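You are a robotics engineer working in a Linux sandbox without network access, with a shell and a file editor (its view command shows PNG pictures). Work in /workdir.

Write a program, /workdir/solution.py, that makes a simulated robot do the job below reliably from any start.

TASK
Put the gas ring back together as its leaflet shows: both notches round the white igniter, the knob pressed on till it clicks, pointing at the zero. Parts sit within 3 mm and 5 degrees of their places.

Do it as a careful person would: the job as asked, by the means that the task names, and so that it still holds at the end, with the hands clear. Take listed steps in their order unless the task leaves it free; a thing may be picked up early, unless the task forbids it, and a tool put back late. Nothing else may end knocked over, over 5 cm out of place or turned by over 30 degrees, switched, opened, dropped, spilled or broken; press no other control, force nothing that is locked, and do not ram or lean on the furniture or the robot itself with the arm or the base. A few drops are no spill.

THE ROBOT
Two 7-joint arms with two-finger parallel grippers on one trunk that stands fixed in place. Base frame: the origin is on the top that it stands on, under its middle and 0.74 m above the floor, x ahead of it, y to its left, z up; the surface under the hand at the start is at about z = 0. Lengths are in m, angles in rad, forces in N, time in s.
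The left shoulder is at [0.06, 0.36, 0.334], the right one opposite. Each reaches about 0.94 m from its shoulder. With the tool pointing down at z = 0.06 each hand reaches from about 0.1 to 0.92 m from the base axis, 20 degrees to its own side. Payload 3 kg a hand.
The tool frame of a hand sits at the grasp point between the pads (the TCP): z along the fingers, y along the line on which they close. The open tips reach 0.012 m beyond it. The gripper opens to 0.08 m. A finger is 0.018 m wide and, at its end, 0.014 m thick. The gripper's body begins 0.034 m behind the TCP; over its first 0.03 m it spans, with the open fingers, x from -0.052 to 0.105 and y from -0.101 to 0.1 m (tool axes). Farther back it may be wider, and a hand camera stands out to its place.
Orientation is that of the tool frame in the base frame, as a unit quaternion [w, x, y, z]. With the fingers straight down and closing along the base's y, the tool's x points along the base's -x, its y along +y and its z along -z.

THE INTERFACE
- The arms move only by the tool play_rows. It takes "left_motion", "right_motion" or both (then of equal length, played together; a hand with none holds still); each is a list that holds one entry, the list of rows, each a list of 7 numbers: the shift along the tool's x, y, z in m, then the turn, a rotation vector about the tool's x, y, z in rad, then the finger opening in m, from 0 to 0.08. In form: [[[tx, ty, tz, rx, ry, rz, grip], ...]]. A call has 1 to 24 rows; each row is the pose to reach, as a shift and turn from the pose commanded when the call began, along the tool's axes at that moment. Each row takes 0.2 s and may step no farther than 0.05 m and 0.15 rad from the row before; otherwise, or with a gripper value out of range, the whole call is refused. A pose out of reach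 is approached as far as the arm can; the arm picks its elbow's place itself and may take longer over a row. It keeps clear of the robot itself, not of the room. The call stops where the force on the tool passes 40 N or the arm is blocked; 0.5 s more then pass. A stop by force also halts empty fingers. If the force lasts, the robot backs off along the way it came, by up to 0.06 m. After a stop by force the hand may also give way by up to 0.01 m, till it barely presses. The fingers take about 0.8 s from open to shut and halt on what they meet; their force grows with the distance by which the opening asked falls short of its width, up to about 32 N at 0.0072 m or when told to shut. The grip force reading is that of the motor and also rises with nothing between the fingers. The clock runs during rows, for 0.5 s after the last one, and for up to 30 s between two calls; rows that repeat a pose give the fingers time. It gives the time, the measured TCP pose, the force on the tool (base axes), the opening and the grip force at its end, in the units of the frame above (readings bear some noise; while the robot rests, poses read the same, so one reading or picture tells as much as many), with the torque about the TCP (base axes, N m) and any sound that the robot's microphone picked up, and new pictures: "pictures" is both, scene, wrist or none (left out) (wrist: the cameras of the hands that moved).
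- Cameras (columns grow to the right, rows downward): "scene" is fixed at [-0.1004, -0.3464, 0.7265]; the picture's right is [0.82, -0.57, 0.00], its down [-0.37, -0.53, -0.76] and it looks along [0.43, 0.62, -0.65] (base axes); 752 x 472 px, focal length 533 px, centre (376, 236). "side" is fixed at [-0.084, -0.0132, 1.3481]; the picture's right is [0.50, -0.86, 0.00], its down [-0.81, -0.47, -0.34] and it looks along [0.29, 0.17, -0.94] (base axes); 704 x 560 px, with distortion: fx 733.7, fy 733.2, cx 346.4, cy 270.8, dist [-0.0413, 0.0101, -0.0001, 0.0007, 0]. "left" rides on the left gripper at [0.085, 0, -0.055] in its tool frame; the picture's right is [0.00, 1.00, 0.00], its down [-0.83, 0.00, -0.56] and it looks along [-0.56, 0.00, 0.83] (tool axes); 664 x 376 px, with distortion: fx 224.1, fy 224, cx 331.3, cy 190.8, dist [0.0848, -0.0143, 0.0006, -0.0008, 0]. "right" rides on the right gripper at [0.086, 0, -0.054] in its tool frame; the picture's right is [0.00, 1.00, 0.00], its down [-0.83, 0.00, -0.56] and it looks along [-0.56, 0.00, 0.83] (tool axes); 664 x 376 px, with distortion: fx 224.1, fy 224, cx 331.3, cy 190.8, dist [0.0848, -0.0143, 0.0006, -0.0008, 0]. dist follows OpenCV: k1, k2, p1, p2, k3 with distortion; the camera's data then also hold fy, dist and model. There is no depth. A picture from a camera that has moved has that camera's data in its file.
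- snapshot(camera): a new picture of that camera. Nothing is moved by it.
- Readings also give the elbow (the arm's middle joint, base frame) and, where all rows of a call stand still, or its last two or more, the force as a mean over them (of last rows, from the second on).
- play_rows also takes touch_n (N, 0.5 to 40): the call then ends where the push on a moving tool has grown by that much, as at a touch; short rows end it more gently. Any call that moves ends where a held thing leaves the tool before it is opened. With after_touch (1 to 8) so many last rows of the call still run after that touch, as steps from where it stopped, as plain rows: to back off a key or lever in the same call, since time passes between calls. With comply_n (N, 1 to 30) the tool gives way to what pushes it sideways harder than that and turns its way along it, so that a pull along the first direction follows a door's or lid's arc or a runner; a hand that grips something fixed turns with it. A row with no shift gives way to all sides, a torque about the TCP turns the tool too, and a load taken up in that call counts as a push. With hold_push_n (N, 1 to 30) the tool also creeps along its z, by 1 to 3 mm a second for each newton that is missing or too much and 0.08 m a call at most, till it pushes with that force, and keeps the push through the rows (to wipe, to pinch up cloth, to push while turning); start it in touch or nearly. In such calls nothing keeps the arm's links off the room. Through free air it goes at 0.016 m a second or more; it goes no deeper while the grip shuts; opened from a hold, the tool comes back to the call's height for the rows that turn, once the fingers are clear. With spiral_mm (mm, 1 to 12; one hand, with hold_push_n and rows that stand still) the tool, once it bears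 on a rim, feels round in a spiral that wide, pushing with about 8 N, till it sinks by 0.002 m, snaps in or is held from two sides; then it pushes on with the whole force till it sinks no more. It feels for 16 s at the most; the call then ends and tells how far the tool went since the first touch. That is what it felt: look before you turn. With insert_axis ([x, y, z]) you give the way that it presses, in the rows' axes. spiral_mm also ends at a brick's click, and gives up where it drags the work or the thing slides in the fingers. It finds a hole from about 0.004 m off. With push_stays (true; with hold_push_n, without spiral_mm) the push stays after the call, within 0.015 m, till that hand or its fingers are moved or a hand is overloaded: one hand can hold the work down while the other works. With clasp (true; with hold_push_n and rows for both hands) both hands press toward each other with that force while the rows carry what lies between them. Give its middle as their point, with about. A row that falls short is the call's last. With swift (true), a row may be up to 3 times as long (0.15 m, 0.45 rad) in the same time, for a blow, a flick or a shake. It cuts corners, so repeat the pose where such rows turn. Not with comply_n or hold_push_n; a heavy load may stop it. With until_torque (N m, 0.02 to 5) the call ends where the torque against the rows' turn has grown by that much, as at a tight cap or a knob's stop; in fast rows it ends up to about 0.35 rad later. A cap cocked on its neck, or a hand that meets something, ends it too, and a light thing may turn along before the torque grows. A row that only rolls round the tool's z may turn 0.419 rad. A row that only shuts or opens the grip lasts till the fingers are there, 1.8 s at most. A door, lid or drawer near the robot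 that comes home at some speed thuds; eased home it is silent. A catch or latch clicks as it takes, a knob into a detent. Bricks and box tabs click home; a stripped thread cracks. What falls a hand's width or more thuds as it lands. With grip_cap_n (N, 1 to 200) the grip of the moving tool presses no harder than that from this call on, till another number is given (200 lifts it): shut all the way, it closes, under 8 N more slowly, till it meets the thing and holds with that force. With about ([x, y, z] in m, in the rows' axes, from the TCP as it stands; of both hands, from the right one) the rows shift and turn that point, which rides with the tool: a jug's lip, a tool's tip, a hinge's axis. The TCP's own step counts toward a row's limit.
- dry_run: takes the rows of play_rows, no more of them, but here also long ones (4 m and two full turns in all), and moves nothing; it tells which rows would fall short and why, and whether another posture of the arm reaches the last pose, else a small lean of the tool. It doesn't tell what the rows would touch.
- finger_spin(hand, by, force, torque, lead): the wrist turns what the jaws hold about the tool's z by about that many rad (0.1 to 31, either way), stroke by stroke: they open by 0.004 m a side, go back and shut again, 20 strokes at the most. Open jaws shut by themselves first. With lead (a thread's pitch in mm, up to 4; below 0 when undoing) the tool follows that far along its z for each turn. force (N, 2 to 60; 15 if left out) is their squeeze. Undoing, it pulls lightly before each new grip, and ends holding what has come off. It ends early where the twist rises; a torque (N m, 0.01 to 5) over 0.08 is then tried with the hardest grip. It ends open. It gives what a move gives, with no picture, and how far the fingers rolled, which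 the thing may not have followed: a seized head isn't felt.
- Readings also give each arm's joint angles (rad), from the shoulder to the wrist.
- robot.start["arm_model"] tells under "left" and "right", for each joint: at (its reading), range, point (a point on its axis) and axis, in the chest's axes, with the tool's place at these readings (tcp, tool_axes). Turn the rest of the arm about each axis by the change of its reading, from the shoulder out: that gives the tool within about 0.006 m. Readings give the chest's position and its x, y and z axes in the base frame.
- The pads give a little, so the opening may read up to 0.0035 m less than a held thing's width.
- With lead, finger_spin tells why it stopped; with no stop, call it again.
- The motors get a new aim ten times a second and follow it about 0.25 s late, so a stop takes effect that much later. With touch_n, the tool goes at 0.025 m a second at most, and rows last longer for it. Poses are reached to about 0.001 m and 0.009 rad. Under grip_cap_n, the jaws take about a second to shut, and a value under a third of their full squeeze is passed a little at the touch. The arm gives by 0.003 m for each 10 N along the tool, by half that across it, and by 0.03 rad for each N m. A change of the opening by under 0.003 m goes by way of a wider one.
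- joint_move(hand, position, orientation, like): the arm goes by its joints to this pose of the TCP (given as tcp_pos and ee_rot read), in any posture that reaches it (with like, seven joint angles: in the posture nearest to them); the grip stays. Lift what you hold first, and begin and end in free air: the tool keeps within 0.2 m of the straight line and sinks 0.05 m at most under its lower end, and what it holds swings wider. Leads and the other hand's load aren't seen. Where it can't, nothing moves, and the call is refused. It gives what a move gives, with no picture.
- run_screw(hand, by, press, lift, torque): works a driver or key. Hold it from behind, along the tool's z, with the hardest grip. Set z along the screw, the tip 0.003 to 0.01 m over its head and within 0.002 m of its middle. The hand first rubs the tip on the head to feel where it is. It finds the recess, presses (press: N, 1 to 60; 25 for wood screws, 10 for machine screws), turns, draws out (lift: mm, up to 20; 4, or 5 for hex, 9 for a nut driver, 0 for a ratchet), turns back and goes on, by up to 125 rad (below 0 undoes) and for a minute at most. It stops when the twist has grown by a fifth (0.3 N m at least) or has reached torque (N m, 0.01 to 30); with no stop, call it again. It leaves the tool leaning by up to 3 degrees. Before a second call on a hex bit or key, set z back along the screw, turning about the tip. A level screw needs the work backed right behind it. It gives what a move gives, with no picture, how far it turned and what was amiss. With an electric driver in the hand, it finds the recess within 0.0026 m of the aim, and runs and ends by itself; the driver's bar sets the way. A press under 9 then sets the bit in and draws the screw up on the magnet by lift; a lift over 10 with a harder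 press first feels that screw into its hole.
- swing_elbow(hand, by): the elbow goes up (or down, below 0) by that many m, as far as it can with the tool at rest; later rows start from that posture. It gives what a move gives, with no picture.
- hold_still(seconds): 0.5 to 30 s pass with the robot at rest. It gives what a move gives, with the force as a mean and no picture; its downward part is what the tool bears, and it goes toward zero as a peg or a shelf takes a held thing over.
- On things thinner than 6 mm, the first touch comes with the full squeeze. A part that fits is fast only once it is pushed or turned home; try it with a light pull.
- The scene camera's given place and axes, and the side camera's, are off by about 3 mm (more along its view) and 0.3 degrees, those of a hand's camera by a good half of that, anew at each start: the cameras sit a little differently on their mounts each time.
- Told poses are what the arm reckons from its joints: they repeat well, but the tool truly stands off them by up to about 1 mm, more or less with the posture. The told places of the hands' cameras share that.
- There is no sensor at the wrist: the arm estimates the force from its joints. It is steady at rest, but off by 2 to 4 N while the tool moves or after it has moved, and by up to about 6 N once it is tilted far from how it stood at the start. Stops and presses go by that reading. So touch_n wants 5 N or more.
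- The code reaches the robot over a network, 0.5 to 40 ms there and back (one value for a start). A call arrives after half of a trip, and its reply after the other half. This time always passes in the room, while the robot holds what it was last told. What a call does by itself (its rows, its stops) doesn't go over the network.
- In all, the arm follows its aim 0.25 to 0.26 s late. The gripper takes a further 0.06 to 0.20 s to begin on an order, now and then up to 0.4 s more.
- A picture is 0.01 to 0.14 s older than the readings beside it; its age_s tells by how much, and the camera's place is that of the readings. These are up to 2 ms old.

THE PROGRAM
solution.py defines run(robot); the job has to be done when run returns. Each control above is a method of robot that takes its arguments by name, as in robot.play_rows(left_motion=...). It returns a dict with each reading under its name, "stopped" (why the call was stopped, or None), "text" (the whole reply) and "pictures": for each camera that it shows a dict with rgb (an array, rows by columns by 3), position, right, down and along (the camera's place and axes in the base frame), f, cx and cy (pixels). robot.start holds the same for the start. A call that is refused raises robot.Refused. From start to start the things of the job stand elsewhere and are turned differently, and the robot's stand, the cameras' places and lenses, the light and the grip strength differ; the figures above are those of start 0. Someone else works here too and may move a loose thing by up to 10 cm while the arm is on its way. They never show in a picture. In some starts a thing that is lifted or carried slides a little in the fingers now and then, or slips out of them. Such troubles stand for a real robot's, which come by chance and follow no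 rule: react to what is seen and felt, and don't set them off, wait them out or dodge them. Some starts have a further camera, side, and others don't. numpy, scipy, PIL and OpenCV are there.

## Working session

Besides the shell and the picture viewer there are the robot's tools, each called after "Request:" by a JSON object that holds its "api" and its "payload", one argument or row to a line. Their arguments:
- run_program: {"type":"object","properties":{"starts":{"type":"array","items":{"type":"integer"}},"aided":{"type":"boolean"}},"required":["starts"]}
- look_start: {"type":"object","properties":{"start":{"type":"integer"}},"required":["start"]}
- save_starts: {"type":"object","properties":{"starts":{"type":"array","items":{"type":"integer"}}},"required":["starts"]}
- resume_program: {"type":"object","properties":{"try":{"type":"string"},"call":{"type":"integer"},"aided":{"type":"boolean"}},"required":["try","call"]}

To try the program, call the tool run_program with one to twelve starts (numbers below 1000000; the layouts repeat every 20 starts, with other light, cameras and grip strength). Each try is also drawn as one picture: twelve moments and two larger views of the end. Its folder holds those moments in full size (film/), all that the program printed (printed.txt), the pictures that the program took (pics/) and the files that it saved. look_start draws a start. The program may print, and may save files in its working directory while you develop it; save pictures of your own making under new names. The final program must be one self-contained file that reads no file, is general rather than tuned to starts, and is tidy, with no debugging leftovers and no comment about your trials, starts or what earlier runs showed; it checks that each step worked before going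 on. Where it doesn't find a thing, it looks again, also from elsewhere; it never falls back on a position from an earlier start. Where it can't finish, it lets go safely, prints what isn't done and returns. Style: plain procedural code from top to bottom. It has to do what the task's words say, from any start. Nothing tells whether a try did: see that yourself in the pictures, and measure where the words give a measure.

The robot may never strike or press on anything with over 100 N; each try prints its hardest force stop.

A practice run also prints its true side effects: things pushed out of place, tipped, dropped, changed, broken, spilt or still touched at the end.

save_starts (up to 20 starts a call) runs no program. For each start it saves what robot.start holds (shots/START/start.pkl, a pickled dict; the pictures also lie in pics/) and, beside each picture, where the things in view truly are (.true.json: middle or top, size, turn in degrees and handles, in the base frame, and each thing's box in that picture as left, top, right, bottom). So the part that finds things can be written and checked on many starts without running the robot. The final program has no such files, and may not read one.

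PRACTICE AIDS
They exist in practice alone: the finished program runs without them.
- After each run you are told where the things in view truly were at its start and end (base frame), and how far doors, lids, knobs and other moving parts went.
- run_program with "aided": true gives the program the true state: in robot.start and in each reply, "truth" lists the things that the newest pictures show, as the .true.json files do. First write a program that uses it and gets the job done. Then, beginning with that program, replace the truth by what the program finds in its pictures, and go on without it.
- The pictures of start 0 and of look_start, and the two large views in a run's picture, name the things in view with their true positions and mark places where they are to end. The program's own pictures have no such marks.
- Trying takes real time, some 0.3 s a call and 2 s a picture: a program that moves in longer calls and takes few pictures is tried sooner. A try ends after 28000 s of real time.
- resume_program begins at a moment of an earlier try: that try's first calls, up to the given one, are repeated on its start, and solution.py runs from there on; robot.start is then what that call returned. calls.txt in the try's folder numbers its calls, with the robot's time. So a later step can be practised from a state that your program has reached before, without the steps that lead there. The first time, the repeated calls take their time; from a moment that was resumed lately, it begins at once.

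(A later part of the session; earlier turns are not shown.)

```bash
cd /workdir && wc -l src/*.py && cat src/d_job.py
```

```text
  289 src/a_geometry.py
  442 src/b_vision.py
  268 src/c_motion.py
  731 src/d_job.py
 1730 total
# ---------------------------------------------------------------- finding the things

FOUND, CERTAIN = 0.45, 0.7
TOPPLED = {'crown': ['upturned crown'], 'cap': ['upturned cap'],
           'knob': ['upturned knob', 'knob on edge']}
FLOORS = (0, 0.006, 0.02, 0.04, 0.06, 0.075, 0.09, 0.108)


def look_with_both(world, x, sides, z, pitch):
    paths = {hand: [frame(x, y, z, pitch=pitch * DEG) @ DOWN] for hand, y in zip(HANDS, sides)}
    move(world, paths)
    return [look(world, hand) for hand in HANDS]


def sweep_table(world):
    """Views of the whole table from both hands, in two rows along it."""
    middle = world['poses']['stove'][1, 3]
    views = []
    for x, z, pitch, order in ((0.48, 0.33, 15, 1), (0.32, 0.31, 34, -1)):
        for shift in (0, 0.12, 0.24)[::order]:
            sides = middle + 0.08 + shift, min(middle - 0.4, -0.02) + shift
            views += look_with_both(world, x, sides, z, pitch)
    return views


def survey(world):
    """Find the stove, set the cameras right by it, map the room and find the parts."""
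    move(world, {hand: [frame(*world['tools'][hand][:2, 3], 0.36) @ DOWN] for hand in HANDS})
    views = []
    for sides in ((0.32, -0.16), (0.6, 0.1), (0.0, -0.5)):
        views += look_with_both(world, 0.4, sides, 0.36, 30)
        stove, quality = detect('stove', views, (0.0, -0.7), (0.8, 0.8), {})
        if quality > FOUND:
            break
    else:
        return False
    world['poses']['stove'] = stove
    views += sweep_table(world)
    stove, _ = fit('stove', views, stove, STANDING, {}, calibrate=True)
    world['room'] = map_room(views, stove)
    middle = apply(stove, np.array([0, -0.03, 0.06]))
    close = [view for hand in HANDS for view in look_round(world, middle, 3, [hand])]
    stove, _ = fit('stove', views + close, stove, STANDING, {}, calibrate=True)
    world['poses']['stove'] = stove
    world['room'] = map_room(views, stove)
    low, high = (-0.05, stove[1, 3] - 0.6), (0.75, stove[1, 3] + 0.55)
    for name in ('support', 'pan', 'star', 'cap', 'crown', 'collar', 'knob'):
        pose, quality = detect(name, views, low, high, world['poses'])
        if quality > 0.3:
            world['poses'][name] = pose
    world['first poses'], world['first views'] = dict(world['poses']), views + close
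    return True


def is_sunk(shape, pose, others):
    """Whether a thing at this pose would stick in the table or in another thing."""
    points = apply(raised(pose, 3 * MM), SHAPES[shape]['edges'][:, :3])
    sunk = points[:, 2] < 0
    for other, place in others.items():
        sunk |= inside(SHAPES[other]['solids'], apply(inv(place), points))
    return sunk.mean() > 0.06


def is_in_the_open(world, shape, pose):
    """Whether a thing at this pose would lie in the mapped room and outside its obstacles."""
    middle = apply(pose, np.array([[0, 0, SHAPES[shape]['top'] / 2]]))
    return (abs(middle[0, 1] - world['poses']['stove'][1, 3]) < 0.6
            and overlaps(world['room'], middle)[0] < 0)


def is_borne(shape, pose, height_map):
    """Whether a thing at this pose touches the table or other things on all sides of its middle."""
    points = apply(pose, SHAPES[shape]['edges'][:, :3])
    touching = (points[:, 2] < 3 * MM) | (overlaps(height_map, points) > -3.5 * MM)
    x, y, _ = (points[touching] - points.mean(0)).T
    angles = np.sort(np.arctan2(y, x))
    return touching.any() and np.diff(angles, append=angles[0] + 2 * np.pi).max() < 230 * DEG


def novelty(world, name, shape, pose):
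    """A factor that is small where the survey showed the same before the part was moved."""
    first = world['first poses'].get(name, pose)
    if norm(first[:2, 3] - pose[:2, 3]) < 0.025:
        return 1.0
    _, quality = recognise(shape, world['first views'], pose, KNOWN, {})
    return min(1.0, 1.25 - quality)


def best_lean(shape, views, guess, others):
    """Fit a thing from a level guess and from that guess leaning to each side; returns the best."""
    face = frame(z=SHAPES[shape]['face'])
    leans = [frame(yaw=yaw * DEG, pitch=30 * DEG) @ frame(yaw=-yaw * DEG)
             for yaw in range(0, 360, 45)]
    fits = [fit(shape, views, guess @ face @ lean @ inv(face), LOOSE, others)
            for lean in [np.eye(4)] + leans]
    return max(fits, key=lambda pair: pair[1])[0]


def judge_guess(world, name, shape, views, guess):
    """Fit one of a part's shapes, level on the table or leaning above it, as the guess has it.

    Returns the pose and how much speaks for it.
    """
    others = world['poses']
    spread = LOOSE if guess[2, 3] else STANDING
    pose, quality = recognise(shape, views, guess, spread, others)
    if quality < 0.15:
        return pose, 0.0
    pose, quality = recognise(shape, views, pose, spread, others)
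    if quality < 0.25 or is_sunk(shape, pose, others):
        return pose, 0.0
    if shape == 'knob on edge':
        _, quality = recognise(name, views, pose @ ON_EDGE, FIRM, others)
    outline = SHAPES[shape]['outline'][:, :3]
    seen = sum(visible(view, pose, outline, others).mean() for view in views)
    quality *= min(1.0, seen / 1.7) * novelty(world, name, shape, pose)
    return pose, quality - 0.04 * (spread is LOOSE) - 0.04 * (shape != name)


def sightings(world, name, views, spot, reach):
    """How a part may lie within reach of a spot: level, toppled, or on or against something.

    Returns (quality, shape, pose), the best first.
    """
    height_map = obstacles(world, None, 5 * MM)
    found = []
    for shape, floor in itertools.product([name] + TOPPLED.get(name, []), FLOORS if views else ()):
        points = SHAPES[shape]['edges'][:, :3]
        guesses = [guess for guess in likely_poses(shape, views, spot - reach, spot + reach, floor)
                   if is_in_the_open(world, shape, guess)]
        if floor:
            guesses = [guess for guess in guesses
                       if overlaps(height_map, apply(guess, points)).max() > -12 * MM][:3]
        if floor and shape == name:
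            guesses = [best_lean(shape, views, guess, world['poses']) for guess in guesses]
        if shape == 'knob on edge':
            guesses += [guess @ frame(yaw=np.pi) for guess in guesses]
        for guess in guesses:
            pose, quality = judge_guess(world, name, shape, views, guess)
            if not floor or is_borne(shape, pose, height_map):
                found.append((quality, shape, pose))
        if shape == name and not floor and any(quality > CERTAIN for quality, _, _ in found):
            break
    return sorted(found, key=lambda sighting: -sighting[0])


def search(world, name):
    """Look for a part round where it was last seen, and then all along the table. Notes its pose
    and returns the name of its shape as it lies, or None.
    """
    near, middle = world['last seen'][:2], world['poses']['stove'][1, 3]
    spots = [np.array([x, middle + y]) for y in (-0.25, 0.25, 0, -0.45, 0.45) for x in (0.22, 0.45)]
    checked = []
    for spot in [near] + sorted(spots, key=lambda spot: norm(spot - near)):
        views = look_round(world, (*spot, 0.02), 3, distances=(0.3, 0.38))
        for quality, shape, pose in sightings(world, name, views, spot, 0.28):
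            point = pose[:3, 3]
            if quality < CERTAIN or shape != name or point[2]:
                if quality < 0.25 or any(norm(point - other) < 0.03 for other in checked):
                    continue
                checked.append(point)
                close = look_round(world, point, 3) + views
                found = sightings(world, name, close[:3], point[:2], SHAPES[name]['radius'] + 0.05)
                quality, shape, pose = found[0] if found else (0.0, shape, pose)
            if quality > FOUND:
                world['poses'][shape] = pose
                return shape
    return None


def sight_stove(world, views):
    """Set the stove, and what is on it, where these close views show it."""
    others = others_than(world, 'stove')
    pose, quality = fit('stove', views, world['first poses']['stove'], KNOWN, others)
    if quality > 0.35:
        change = pose @ inv(world['poses']['stove'])
        for thing in ['stove'] + world['done']:
            world['poses'][thing] = change @ world['poses'][thing]
    return quality > 0.35


def find_stove_again(world):
    """Look at the stove from farther away, and follow it if it has been moved."""
    middle = world['poses']['stove'][:3, 3]
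    views = look_round(world, middle, 3, distances=(0.36, 0.42))
    if views:
        pose, quality = detect('stove', views, middle[:2] - 0.35, middle[:2] + 0.35, {})
        moved = quality > FOUND and abs(shift_between('stove', world['poses']['stove'], pose)).max()
        if moved > 2.5 * MM:
            world['first poses']['stove'] = pose
            sight_stove(world, views)


# ---------------------------------------------------------------- planning

# The leaflet's steps, in mm. seat: the part's place on the stove (y, z). entry: how far above
# it the part first comes near something. drop: how far above its seat it may be let go, already
# guided, where the hand has no room to go lower.
STEPS = {
    'pan': dict(seat=(0, 58), entry=25, drop=0),
    'crown': dict(seat=(0, 64.1), entry=10, drop=0),
    'cap': dict(seat=(0, 79.1), entry=7.5, drop=6),
    'support': dict(seat=(0, 58), entry=6, drop=0),
    'star': dict(seat=(0, 100.1), entry=8.5, drop=0),
    'collar': dict(seat=(-119, 58.3), entry=7, drop=18),
    'knob': dict(seat=(-119, 66.4), entry=14, drop=0),
}

# Where the fingers may hold each part: the hand's turns in degrees; in mm the spots ahead of and
# beside the part's middle, the fingertips' height and the part's width; the cost of such a grip.
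ALL_ROUND, SQUARE, DIAGONAL = range(0, 360, 15), range(0, 360, 90), range(45, 360, 90)
MIDDLE = ((0, 0),)
GRIPS = {
    'pan': [(ALL_ROUND, ((0, 61.2), (0, -61.2)), 4.4, 2.5, 0)],
    'crown': [(ALL_ROUND, MIDDLE, 6, 57, 0)],
    'cap': [(ALL_ROUND, MIDDLE, 4, 57.5, 0)],
    'support': [(SQUARE, ((46, 0), (-46, 0)), 37, 6, 0)],
    'star': [(DIAGONAL, MIDDLE, 2, 48, 0), (SQUARE, ((36, 0), (-36, 0)), 2, 13.5, 5)],
    'collar': [(ALL_ROUND, MIDDLE, 1.4, 39.5, 0)],
    'knob': [(ALL_ROUND, MIDDLE, 4.5, 35.5, 0), (ALL_ROUND, MIDDLE, 11, 35.5, 3)],
    'upturned crown': [(ALL_ROUND, MIDDLE, 2, 57, 0)],
    'upturned cap': [(ALL_ROUND, MIDDLE, 0.8, 57.5, 0)],
    'upturned knob': [(ALL_ROUND, MIDDLE, 5, 35.5, 0)],
    'knob on edge': [((0, 180), MIDDLE, 9, 35.5, 0)],
    'hook': [(range(0, 360, 5), ((2, 47), (2, -47)), 6, 62, 0)],
}
# A toppled part is let go at this pitch in degrees and height in mm, and falls toward upright.
TIPPING = {'upturned crown': (105, 23), 'upturned cap': (98, 16), 'upturned knob': (69, 1),
           'knob on edge': (-56, 0)}
MARKED = ('pan', 'crown', 'knob', 'knob on edge')
LOPSIDED = ('pan', 'support', 'star')
PITCHES = (0, 7, 14, 21, 28, 36, 43, -7, -14, -20, -26)
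PICK_SLACK, RELEASE_SLACK = 18 * MM, 12 * MM
HOVER, LIFT = 0.06, 0.04
AWKWARD = 12


def seat_of(world, name):
    """Where a part is to end. The star goes where the support really sits."""
    y, z = np.array(STEPS[name]['seat']) * MM
    if name == 'star':
        return world['poses']['support'] @ frame(z=z - STEPS['support']['seat'][1] * MM)
    return world['poses']['stove'] @ frame(0, y, z)


@functools.lru_cache
def grasps(grip):
    """The ways to hold a part, with the tool's pose in the part's frame. Grasps of one kind
    can't be told apart, since the part is symmetric.
    """
    found = []
    for turns, spots, tip, width, cost in GRIPS[grip]:
        for turn, spot, pitch in itertools.product(turns, spots, PITCHES):
            lean = np.sin(pitch * DEG)
            height = tip + (9 - 8 * abs(lean)) * abs(lean)
            tips = frame(yaw=turn * DEG) @ frame(*np.array([*spot, height]) * MM, 0, pitch * DEG)
            found.append({'tool': tips @ DOWN @ frame(8 * MM * lean, 0, -12 * MM),
                          'kind': (pitch, spot, tip, turn if grip in MARKED else None),
                          'width': width * MM, 'cost': cost / 2 + max(pitch / 20, -pitch / 10)})
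    return found


def rate_grasps(world, name, pose, seated=False, grip=None):
    """Each hand's usable grasps of a part at this pose, as {(hand, kind): [(cost, grasp)]}."""
    maps = [obstacles(world, name, margin * MM) for margin in (0, 2.5, 7.5, 17.5)]
    slack, leeway = (RELEASE_SLACK, STEPS[name]['drop'] * MM) if seated else (PICK_SLACK, 0)
    rated = {}
    for grasp in grasps(grip or name):
        tool = pose @ grasp['tool']
        points = hand_points(grasp['width'], grasp['width'] + slack)
        cloud, upper = apply(tool, points), points[:, 2] < -0.01
        if cloud[upper, 2].min() < 3 * MM or overlaps(maps[0], cloud).max() > leeway:
            continue
        close, near, far = (overlaps(height_map, cloud) for height_map in maps[1:])
        drop = np.clip(close.max(), 0, leeway)
        cost = (grasp['cost'] + 300 * drop + 10 * (close.max() > drop)
                + 3 * ((near + 3 * MM * upper).max() > drop)
                + ((far + 8 * MM * upper).max() > drop))
        if seated:
            # The camera has to see the seat past the pan support, and the marks on the part.
            cost += 6 * tool[:2, 0] @ (world['poses']['stove'][:2, 3] - pose[:2, 3])
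            cost += 15 * (name in MARKED and grasp['kind'][0] < -10)
        for hand in HANDS:
            gap = pillar_gap(cloud, hand)
            total = cost + reach_cost(hand, tool) + 300 * max(0, 0.01 - gap)
            total += 5 * count_near(world['mishaps'], hand, tool, 0.35)
            total += 10 * forearm_meets(maps[3], hand, tool)
            if total < np.inf and gap > -0.025:
                rated.setdefault((hand, grasp['kind']), []).append((total, grasp))
    return rated


def count_near(marked, hand, tool, angle):
    """How many of the marked (hand, tool pose) pairs differ from this one by under that angle."""
    return sum(hand == other and norm(step_between(pose, tool) * [8, 8, 8, 1, 1, 1]) < angle
               for other, pose in marked)


def pair_grasps(name, picks, places, aim, target, extra=0.0):
    """Plans that serve both ends, the cheapest first. Their turn is that of the symmetric part
    on its target.
    """
    plans = [{'name': name, 'hand': hand, 'grasp': grasp['tool'], 'width': grasp['width'],
              'aim': aim, 'target': target, 'turn': final['tool'] @ inv(grasp['tool']),
              'cost': first + second + extra}
             for (hand, kind), choices in picks.items() for first, grasp in choices
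             for second, final in places.get((hand, kind), [])]
    return sorted(plans, key=lambda plan: plan['cost'])


def free_spots(world, name):
    """Poses for laying a part down: just beside where it is, or where a larger one lay."""
    shape = SHAPES[name]
< truncated lines 320-389 >
..., grasp))
    return kept


def plan_drag(world, name):
    """A plan to hook a fingertip into a ring that lies too tight to be gripped."""
    pose = world['poses'][name]
    plans = [{'name': name, 'hand': hand, 'grasp': grasp['tool'], 'width': grasp['width'],
              'aim': 'drag', 'target': pose, 'turn': np.eye(4), 'cost': cost - kind[0] / 10}
             for (hand, kind), choices in rate_grasps(world, name, pose, grip='hook').items()
             for cost, grasp in choices if kind[0] > 10]
    return first_workable(world, name, plans)


def plan_step(world, name):
    """A plan that takes a part to its seat or, where that is awkward, to a better place first."""
    seat = seat_of(world, name)
    picks = rate_grasps(world, name, world['poses'][name])
    places = rate_grasps(world, name, seat, seated=True)
    plans = pair_grasps(name, picks, places, 'seat', seat)
    plan = first_workable(world, name, [plan for plan in plans if plan['cost'] < AWKWARD])
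    if plan is None:
        places = within_reach(world, name, places, seat)
        plans = pair_grasps(name, picks, places, 'seat', seat) + detours(world, name, picks, places)
        plan = first_workable(world, name, plans)
    if plan is None and name in ('crown', 'collar'):
        plan = plan_drag(world, name)
    return plan


def plan_turn_over(world, shape):
    """A plan that tips a toppled part toward upright or first lays it where that can be done."""
    picks = rate_grasps(world, shape, world['poses'][shape])
    pitch, height = TIPPING[shape]
    tipped = frame(pitch=pitch * DEG)
    tipped[2, 3] = height * MM - apply(tipped, SHAPES[shape]['edges'][:, :3])[:, 2].min()
    spots = [spot for spot in free_spots(world, shape) if spot[0, 0] == 1]
    plans, onward = [], {}
    for spot, yaw in itertools.product(spots[:3], range(0, 360, 20)):
        target = spot @ frame(yaw=yaw * DEG) @ tipped
        places = rate_grasps(world, shape, target)
        plans += pair_grasps(shape, picks, places, 'table', target)
        onward.update(places)
    return (first_workable(world, shape, plans)
            or first_workable(world, shape, detours(world, shape, picks, onward)))


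# ---------------------------------------------------------------- picking and placing

# Where a part that doesn't go in is tried next, in mm along and across the camera's view.
NUDGES = ((0, 0), (0, 0), (1, 0), (-1, 0), (0, 1), (0, -1))
ATTEMPTS = 12


def is_holding(world, plan):
    width = world['reply'][plan['hand'] + '_width']
    return world['holding'] and abs(width - plan['width']) < 5 * MM


def close_in(world, plan):
    """Bring the open fingers round a part in stages, looking at each. Returns the part's pose,
    or None if it isn't where it was thought to be or the hand met something.
    """
    name, hand, grasp = plan['name'], plan['hand'], plan['grasp']
    planned = guess = world['poses'][name]
    others = others_than(world, name)
    world['openings'][hand] = min(OPEN, plan['width'] + PICK_SLACK)
    if not travel(world, hand, raised(planned @ grasp, HOVER)):
        world['mishaps'].append((hand, planned @ grasp))
        return None
    views = []
    for height in (0.028, 0.0, None):
        views.append(look(world, hand))
        pose, quality = fit(name, views[-1:], guess, LYING, others)
        turned, lead = turn_to_marks(name, views, pose, others)
        change = step_between(guess, turned if lead > 0.3 else pose)
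        guess = guess @ pose_of_step(change * [1, 1, 0, 0, 0, 1])
        pose, _ = fit(name, views, guess, LYING, others)
        if quality < 0.35 or abs(shift_between(name, planned, pose)).max() > 0.012:
            break
        if height is None:
            return pose
        ease(world, hand, raised(pose @ grasp, height))
        if world['tools'][hand][2, 3] > (pose @ grasp)[2, 3] + height + 2.5 * MM:
            world['mishaps'].append((hand, pose @ grasp))
            break
    move(world, {hand: [views[0]['tool']]}, stride=0.012)
    return None


def drag(world, plan):
    """Draw a ring toward the middle of the hand by closing the finger that is hooked into it."""
    hand = plan['hand']
    if close_in(world, plan) is not None:
        ease(world, hand, raised(world['tools'][hand], -3 * MM), stride=0.7 * MM)
        for opening in (0.06, 0.04, 0.02, 0.012):
            set_fingers(world, hand, opening)
        rise(world, hand, HOVER)


def let_go(world, hand):
    """Open the fingers and draw back; returns two views from the way up."""
    set_fingers(world, hand, world['reply'][hand + '_width'] + RELEASE_SLACK)
    world['holding'], world['last seen'] = False, world['tools'][hand][:3, 3]
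    views = []
    for height in (0.035, 0.05):
        rise(world, hand, height)
        world['openings'][hand] = OPEN
        views.append(look(world, hand))
    return views


def set_down(world, hand, depth=0.3):
    """Lower what the hand holds by touch onto whatever is under it, and let go."""
    tool = world['tools'][hand]
    ease(world, hand, raised(tool, -min(depth, tool[2, 3] - 0.014)), stride=2.5 * MM)
    let_go(world, hand)


def sight_load(world, plan, view):
    """See how the part now sits in the fingers; tells whether it is still well held."""
    name, gripped = plan['name'], plan['gripped']
    others, guess = others_than(world, name), view['tool'] @ gripped
    steady, steady_quality = fit(name, [view], guess, FIRM, others, inv(gripped))
    slid, slid_quality = recognise(name, [view], guess, SLID, others, inv(gripped))
    turned = name in MARKED and abs(step_between(steady, slid)[5]) > 4 * DEG
    has_slid = slid_quality > steady_quality + (0 if turned else 0.07)
    held = inv(view['tool']) @ (slid if has_slid else steady)
    slide = step_between(plan['grasp'], inv(held))
    if (not is_holding(world, plan) or max(slid_quality, steady_quality) < 0.25
            or norm(slide[:3]) > 12 * MM or norm(slide[3:]) > 25 * DEG):
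        return False
    plan['held'], plan['gripped'] = held, held if has_slid else gripped
    view['load'] = {name: view['tool'] @ held}
    return True


def pick(world, plan):
    """Grip and lift a part, and note its pose in the tool frame as plan['held']; tells whether
    that worked. Round parts are held gently, so that they can't be squeezed out.
    """
    name, hand = plan['name'], plan['hand']
    pose = close_in(world, plan)
    if pose is None:
        return False
    set_fingers(world, hand, 0, FULL_SQUEEZE if name in LOPSIDED else GENTLE_SQUEEZE)
    world['holding'], world['heard'] = True, ''
    view = look(world, hand)
    pose, quality = fit(name, [view], pose, GRIPPED, others_than(world, name),
                        inv(pose) @ view['tool'])
    plan['held'] = plan['gripped'] = inv(view['tool']) @ pose
    if not is_holding(world, plan) or quality < 0.3:
        world['mishaps'].append((hand, view['tool']))
        let_go(world, hand)
    elif not (rise(world, hand, LIFT) and sight_load(world, plan, look(world, hand))):
        if world['holding']:
            set_down(world, hand, world['tools'][hand][2, 3] - view['tool'][2, 3])
    return world['holding']


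def carry(world, plan, pose):
    """Take the lifted part to this pose; tells whether it arrived in the fingers."""
    hand, held = plan['hand'], plan['held']
    path = loaded_route(world, plan, held, world['tools'][hand], pose @ inv(held))
    return follow(world, hand, path, 0.03) and is_holding(world, plan)


def watch(world, plan, views):
    """Add a view of the held part over the stove to the list; tells whether both were seen."""
    views.append(look(world, plan['hand']))
    recent = views[:2] + views[2:][-2:]
    world['poses'].pop(plan['name'], None)
    if not sight_load(world, plan, views[-1]) or not sight_stove(world, recent):
        return False
    if plan['name'] == 'star':
        world['poses']['support'], _ = fit('support', recent, seat_of(world, 'support'), KNOWN,
                                           others_than(world, 'support'))
    world['poses'].update(views[-1]['load'])
    return True


def goal_of(world, plan):
    return seat_of(world, plan['name']) @ plan['turn']


def release_height(world, plan):
    """How far above its seat the part is when the hand has no more room to go down."""
    points = hand_points(plan['width'], plan['width'] + RELEASE_SLACK)
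    cloud = apply(goal_of(world, plan) @ inv(plan['held']), points)
    depth = overlaps(obstacles(world, plan['name'], 2.5 * MM), cloud).max()
    return np.clip(depth, 0, STEPS[plan['name']]['drop'] * MM)


def line_up(world, plan, views, heights):
    """Bring the held part to these heights in mm over where it enters its seat, correcting by
    sight, and stay at the last till it is well over it. Tells whether it was seen all the way.
    """
    name = plan['name']
    for height in heights + heights[-1:] * 3:
        lift = max(STEPS[name]['entry'] * MM, release_height(world, plan)) + height * MM
        ease(world, plan['hand'], raised(goal_of(world, plan), lift) @ inv(plan['held']))
        if not watch(world, plan, views):
            return False
        miss = shift_between(name, raised(goal_of(world, plan), lift), world['poses'][name])
        if height == heights[-1] and abs(miss).max() < 1.2 * MM:
            break
    return True


def has_clicked(world):
    return world['heard'].rfind('snap') > world['heard'].rfind('pop')


def press_knob(world, hand):
    """Press the knob on, a little harder each time; tells whether it clicked."""
    for _ in range(3):
        if not has_clicked(world):
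            ease(world, hand, raised(world['tools'][hand], -3 * MM), stride=0.6 * MM)
    return has_clicked(world)


def lower(world, plan, nudge):
    """Lower the lined-up part by touch; tells whether it is home."""
    name, hand, held = plan['name'], plan['hand'], plan['held']
    goal, stop = goal_of(world, plan), release_height(world, plan)
    tool = goal @ inv(held)
    tool[:2, 3] += tool[:2, :2] @ nudge * MM
    heights = [max(stop, STEPS[name]['entry'] * MM) + 1.5 * MM]
    heights += [(stop or -0.5 * MM) + rest * MM for rest in (1.5, 1, 0.5, 0)]
    set_fingers(world, hand, 0)
    move(world, {hand: [raised(tool, height) for height in heights]}, stride=2 * MM, touch_n=8)
    view = look(world, hand)
    pose, quality = fit(name, [view], view['tool'] @ held, SEATED, others_than(world, name))
    gap = shift_between(name, goal, pose)[:, 2].max() - stop
    if name == 'knob':
        return gap < 7 * MM and press_knob(world, hand)
    return quality > 0.25 and gap < 3.2 * MM


def place(world, plan):
    """Take the held part to its seat; tells whether it got home."""
    views = []
    over = raised(goal_of(world, plan), STEPS[plan['name']]['entry'] * MM + LIFT)
    if not carry(world, plan, over) or not watch(world, plan, views):
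        return False
    for attempt, nudge in enumerate(NUDGES):
        if not line_up(world, plan, views, (8, 3) if attempt else (20, 10, 5, 3)):
            return False
        if lower(world, plan, nudge):
            return True
        rise(world, plan['hand'], 8 * MM)
    return False


def lay_down(world, plan, pose):
    """Put the lifted part down at this pose; tells whether it got there."""
    hand = plan['hand']
    if not carry(world, plan, raised(pose, LIFT)):
        return False
    sight_load(world, plan, look(world, hand))
    if ease(world, hand, raised(pose, 3 * MM) @ inv(plan['held'])):
        ease(world, hand, raised(pose, -0.5 * MM) @ inv(plan['held']), stride=0.7 * MM)
    let_go(world, hand)
    return True


def is_home(world, name):
    miss = step_between(seat_of(world, name), world['poses'][name])
    miss[5] = wrapped(miss[5], SHAPES[name]['symmetry'] or DEG)
    return norm(miss[:3]) < 2.6 * MM and norm(miss[3:]) < 3 * DEG


def is_seated(world, name, views):
    """Whether these views show the part on its seat."""
    if not views:
        return False
    world['poses'][name] = seat_of(world, name)
    sight_stove(world, views)
    locate = recognise if name == 'knob' else fit
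    world['poses'][name], quality = locate(name, views, seat_of(world, name), SEATED,
                                           others_than(world, name))
    if name == 'knob':
        return quality > 0.33 and is_home(world, name) and has_clicked(world)
    return quality > FOUND and is_home(world, name)


def carry_out(world, plan):
    """Do what the plan says; tells whether the part is on its seat after it."""
    name, hand = plan['name'], plan['hand']
    origin, target = world['poses'][name], plan['target'] @ plan['turn']
    if plan['aim'] == 'drag':
        drag(world, plan)
    elif not pick(world, plan):
        return False
    elif plan['aim'] == 'table':
        lay_down(world, plan, target)
    elif place(world, plan):
        return (is_seated(world, name, let_go(world, hand))
                or is_seated(world, name, look_round(world, target[:3, 3], 3)))
    if is_holding(world, plan):
        world['mishaps'].append((hand, target @ plan['grasp']))
        if not (rise(world, hand, LIFT) and lay_down(world, plan, origin)) and world['holding']:
            set_down(world, hand)
        world['poses'][name] = origin
        find_stove_again(world)
    return False


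def fit_part(world, name):
    """Do one step of the leaflet, trying again where it goes wrong; tells whether it is done."""
    world['mishaps'], world['last seen'] = [], world['poses']['stove'][:3, 3]
    for _ in range(ATTEMPTS):
        shape = name if name in world['poses'] else search(world, name)
        if shape is None:
            return False
        if shape == name != 'knob' and is_home(world, name):
            return True
        world['last seen'] = world['poses'][shape][:3, 3]
        plan = plan_step(world, name) if shape == name else plan_turn_over(world, shape)
        if plan and carry_out(world, plan):
            return True
        world['poses'].pop(shape, None)
    return False


def assemble(world):
    if survey(world):
        for name in STEPS:
            if not fit_part(world, name):
                break
            world['done'].append(name)


def run(robot):
    world = {'robot': robot, 'reply': robot.start, 'heard': '', 'holding': False,
             'poses': {}, 'done': [], 'openings': dict.fromkeys(HANDS, OPEN),
             'tools': {hand: measured_tool(robot.start, hand) for hand in HANDS},
             'mounts': dict.fromkeys(HANDS, CAMERA_MOUNT)}
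    try:
        assemble(world)
    except robot.Refused as refusal:
        print('The robot refused a move:', refusal)
    for hand in sorted(HANDS, key=lambda hand: world['tools'][hand][2, 3]):
        if world['holding'] and not world['openings'][hand]:
            set_down(world, hand)
        if 'room' in world:
            park(world, hand)
    missing = [name for name in STEPS if name not in world['done']]
    print('Not fitted: ' + ', '.join(missing) if missing else 'The gas ring is back together.')
```

```bash
cd /workdir && sed -n 316,392p src/d_job.py
```

```text
    spots += [world['poses'][name][:2, 3] + 0.035 * np.array([np.cos(a), np.sin(a)])
              for a in np.arange(0, 360, 45) * DEG]
    poses = [frame(*spot, 0, yaw) for spot in spots
             if name not in ('cap', 'collar') or norm(spot - world['poses'][name][:2, 3]) > 0.02
             for yaw in np.arange(0, max(shape['symmetry'] - DEG, DEG), 45 * DEG)]
    height_map = obstacles(world, name, 10 * MM)
    return [pose for pose in poses if overlaps(height_map, apply(pose, shape['cover'])).max() < -0.5
            and pillar_gap(apply(pose, shape['cover']), None) > 0.01]


def least_cost(rated):
    return min((cost for choices in rated.values() for cost, _ in choices), default=np.inf)


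def detours(world, name, picks, places):
    """Plans that lay a part down where it can be taken with a better grasp or the other hand."""
    good_enough = least_cost(picks) + least_cost(places) + 6
    plans = []
    for spot in free_spots(world, name):
        if good_enough == np.inf or sum(plan['cost'] < good_enough for plan in plans) > 2:
            break
        there = rate_grasps(world, name, spot)
        for onward in pair_grasps(name, there, places, 'seat', None)[:1]:
            plans += pair_grasps(name, picks, there, 'table', spot, onward['cost'] + 2)
    return plans


def loaded_route(world, plan, held, start, end):
    """A low route for the hand with the part held at this pose in the tool frame."""
    part = apply(held, SHAPES[plan['name']]['edges'][:, :3])
    return route(plan['hand'], start, end, np.vstack([hand_points(plan['width']), part]),
                 obstacles(world, plan['name'], 10 * MM), slopes=(1,))


def first_workable(world, name, plans):
    """The cheapest of the plans that the arm can follow from here to the end."""
    height_map = obstacles(world, name, 10 * MM)
    failed = []
    for plan in sorted(plans, key=lambda plan: plan['cost']):
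        hand, grasp = plan['hand'], plan['grasp']
        start, end = world['poses'][name] @ grasp, plan['target'] @ plan['turn'] @ grasp
        if count_near(failed, hand, start, 0.13) or count_near(failed, hand, end, 0.13):
            continue
        make_way(world, hand, [start, end])
        path = route(hand, world['tools'][hand], raised(start, HOVER), EMPTY_HAND, height_map)
        if not can_follow(world, hand, path + [start]):
            failed.append((hand, start))
            continue
        path += loaded_route(world, plan, inv(grasp), raised(start, LIFT), raised(end, HOVER))
        if can_follow(world, hand, path + [end]):
            return plan
        failed.append((hand, end))
    return None


def within_reach(world, name, rated, pose):
    """Of each hand's best grasps at this pose, those that the robot says it can get to."""
    height_map = obstacles(world, name, 10 * MM)
    kept = {}
    for hand in HANDS:
        choices = [(cost, key, grasp) for key in rated if key[0] == hand
                   for cost, grasp in rated[key]]
        for cost, key, grasp in sorted(choices, key=lambda choice: choice[0])[:35]:
            tool = pose @ grasp['tool']
            make_way(world, hand, [tool])
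            path = route(hand, world['tools'][hand], raised(tool, 0.09), EMPTY_HAND, height_map)
            if can_follow(world, hand, path + [tool]):
                kept.setdefault(key, []).append((cost, grasp))
    return kept


def plan_drag(world, name):
    """A plan to hook a fingertip into a ring that lies too tight to be gripped."""
    pose = world['poses'][name]
    plans = [{'name': name, 'hand': hand, 'grasp': grasp['tool'], 'width': grasp['width'],
              'aim': 'drag', 'target': pose, 'turn': np.eye(4), 'cost': cost - kind[0] / 10}
             for (hand, kind), choices in rate_grasps(world, name, pose, grip='hook').items()
```

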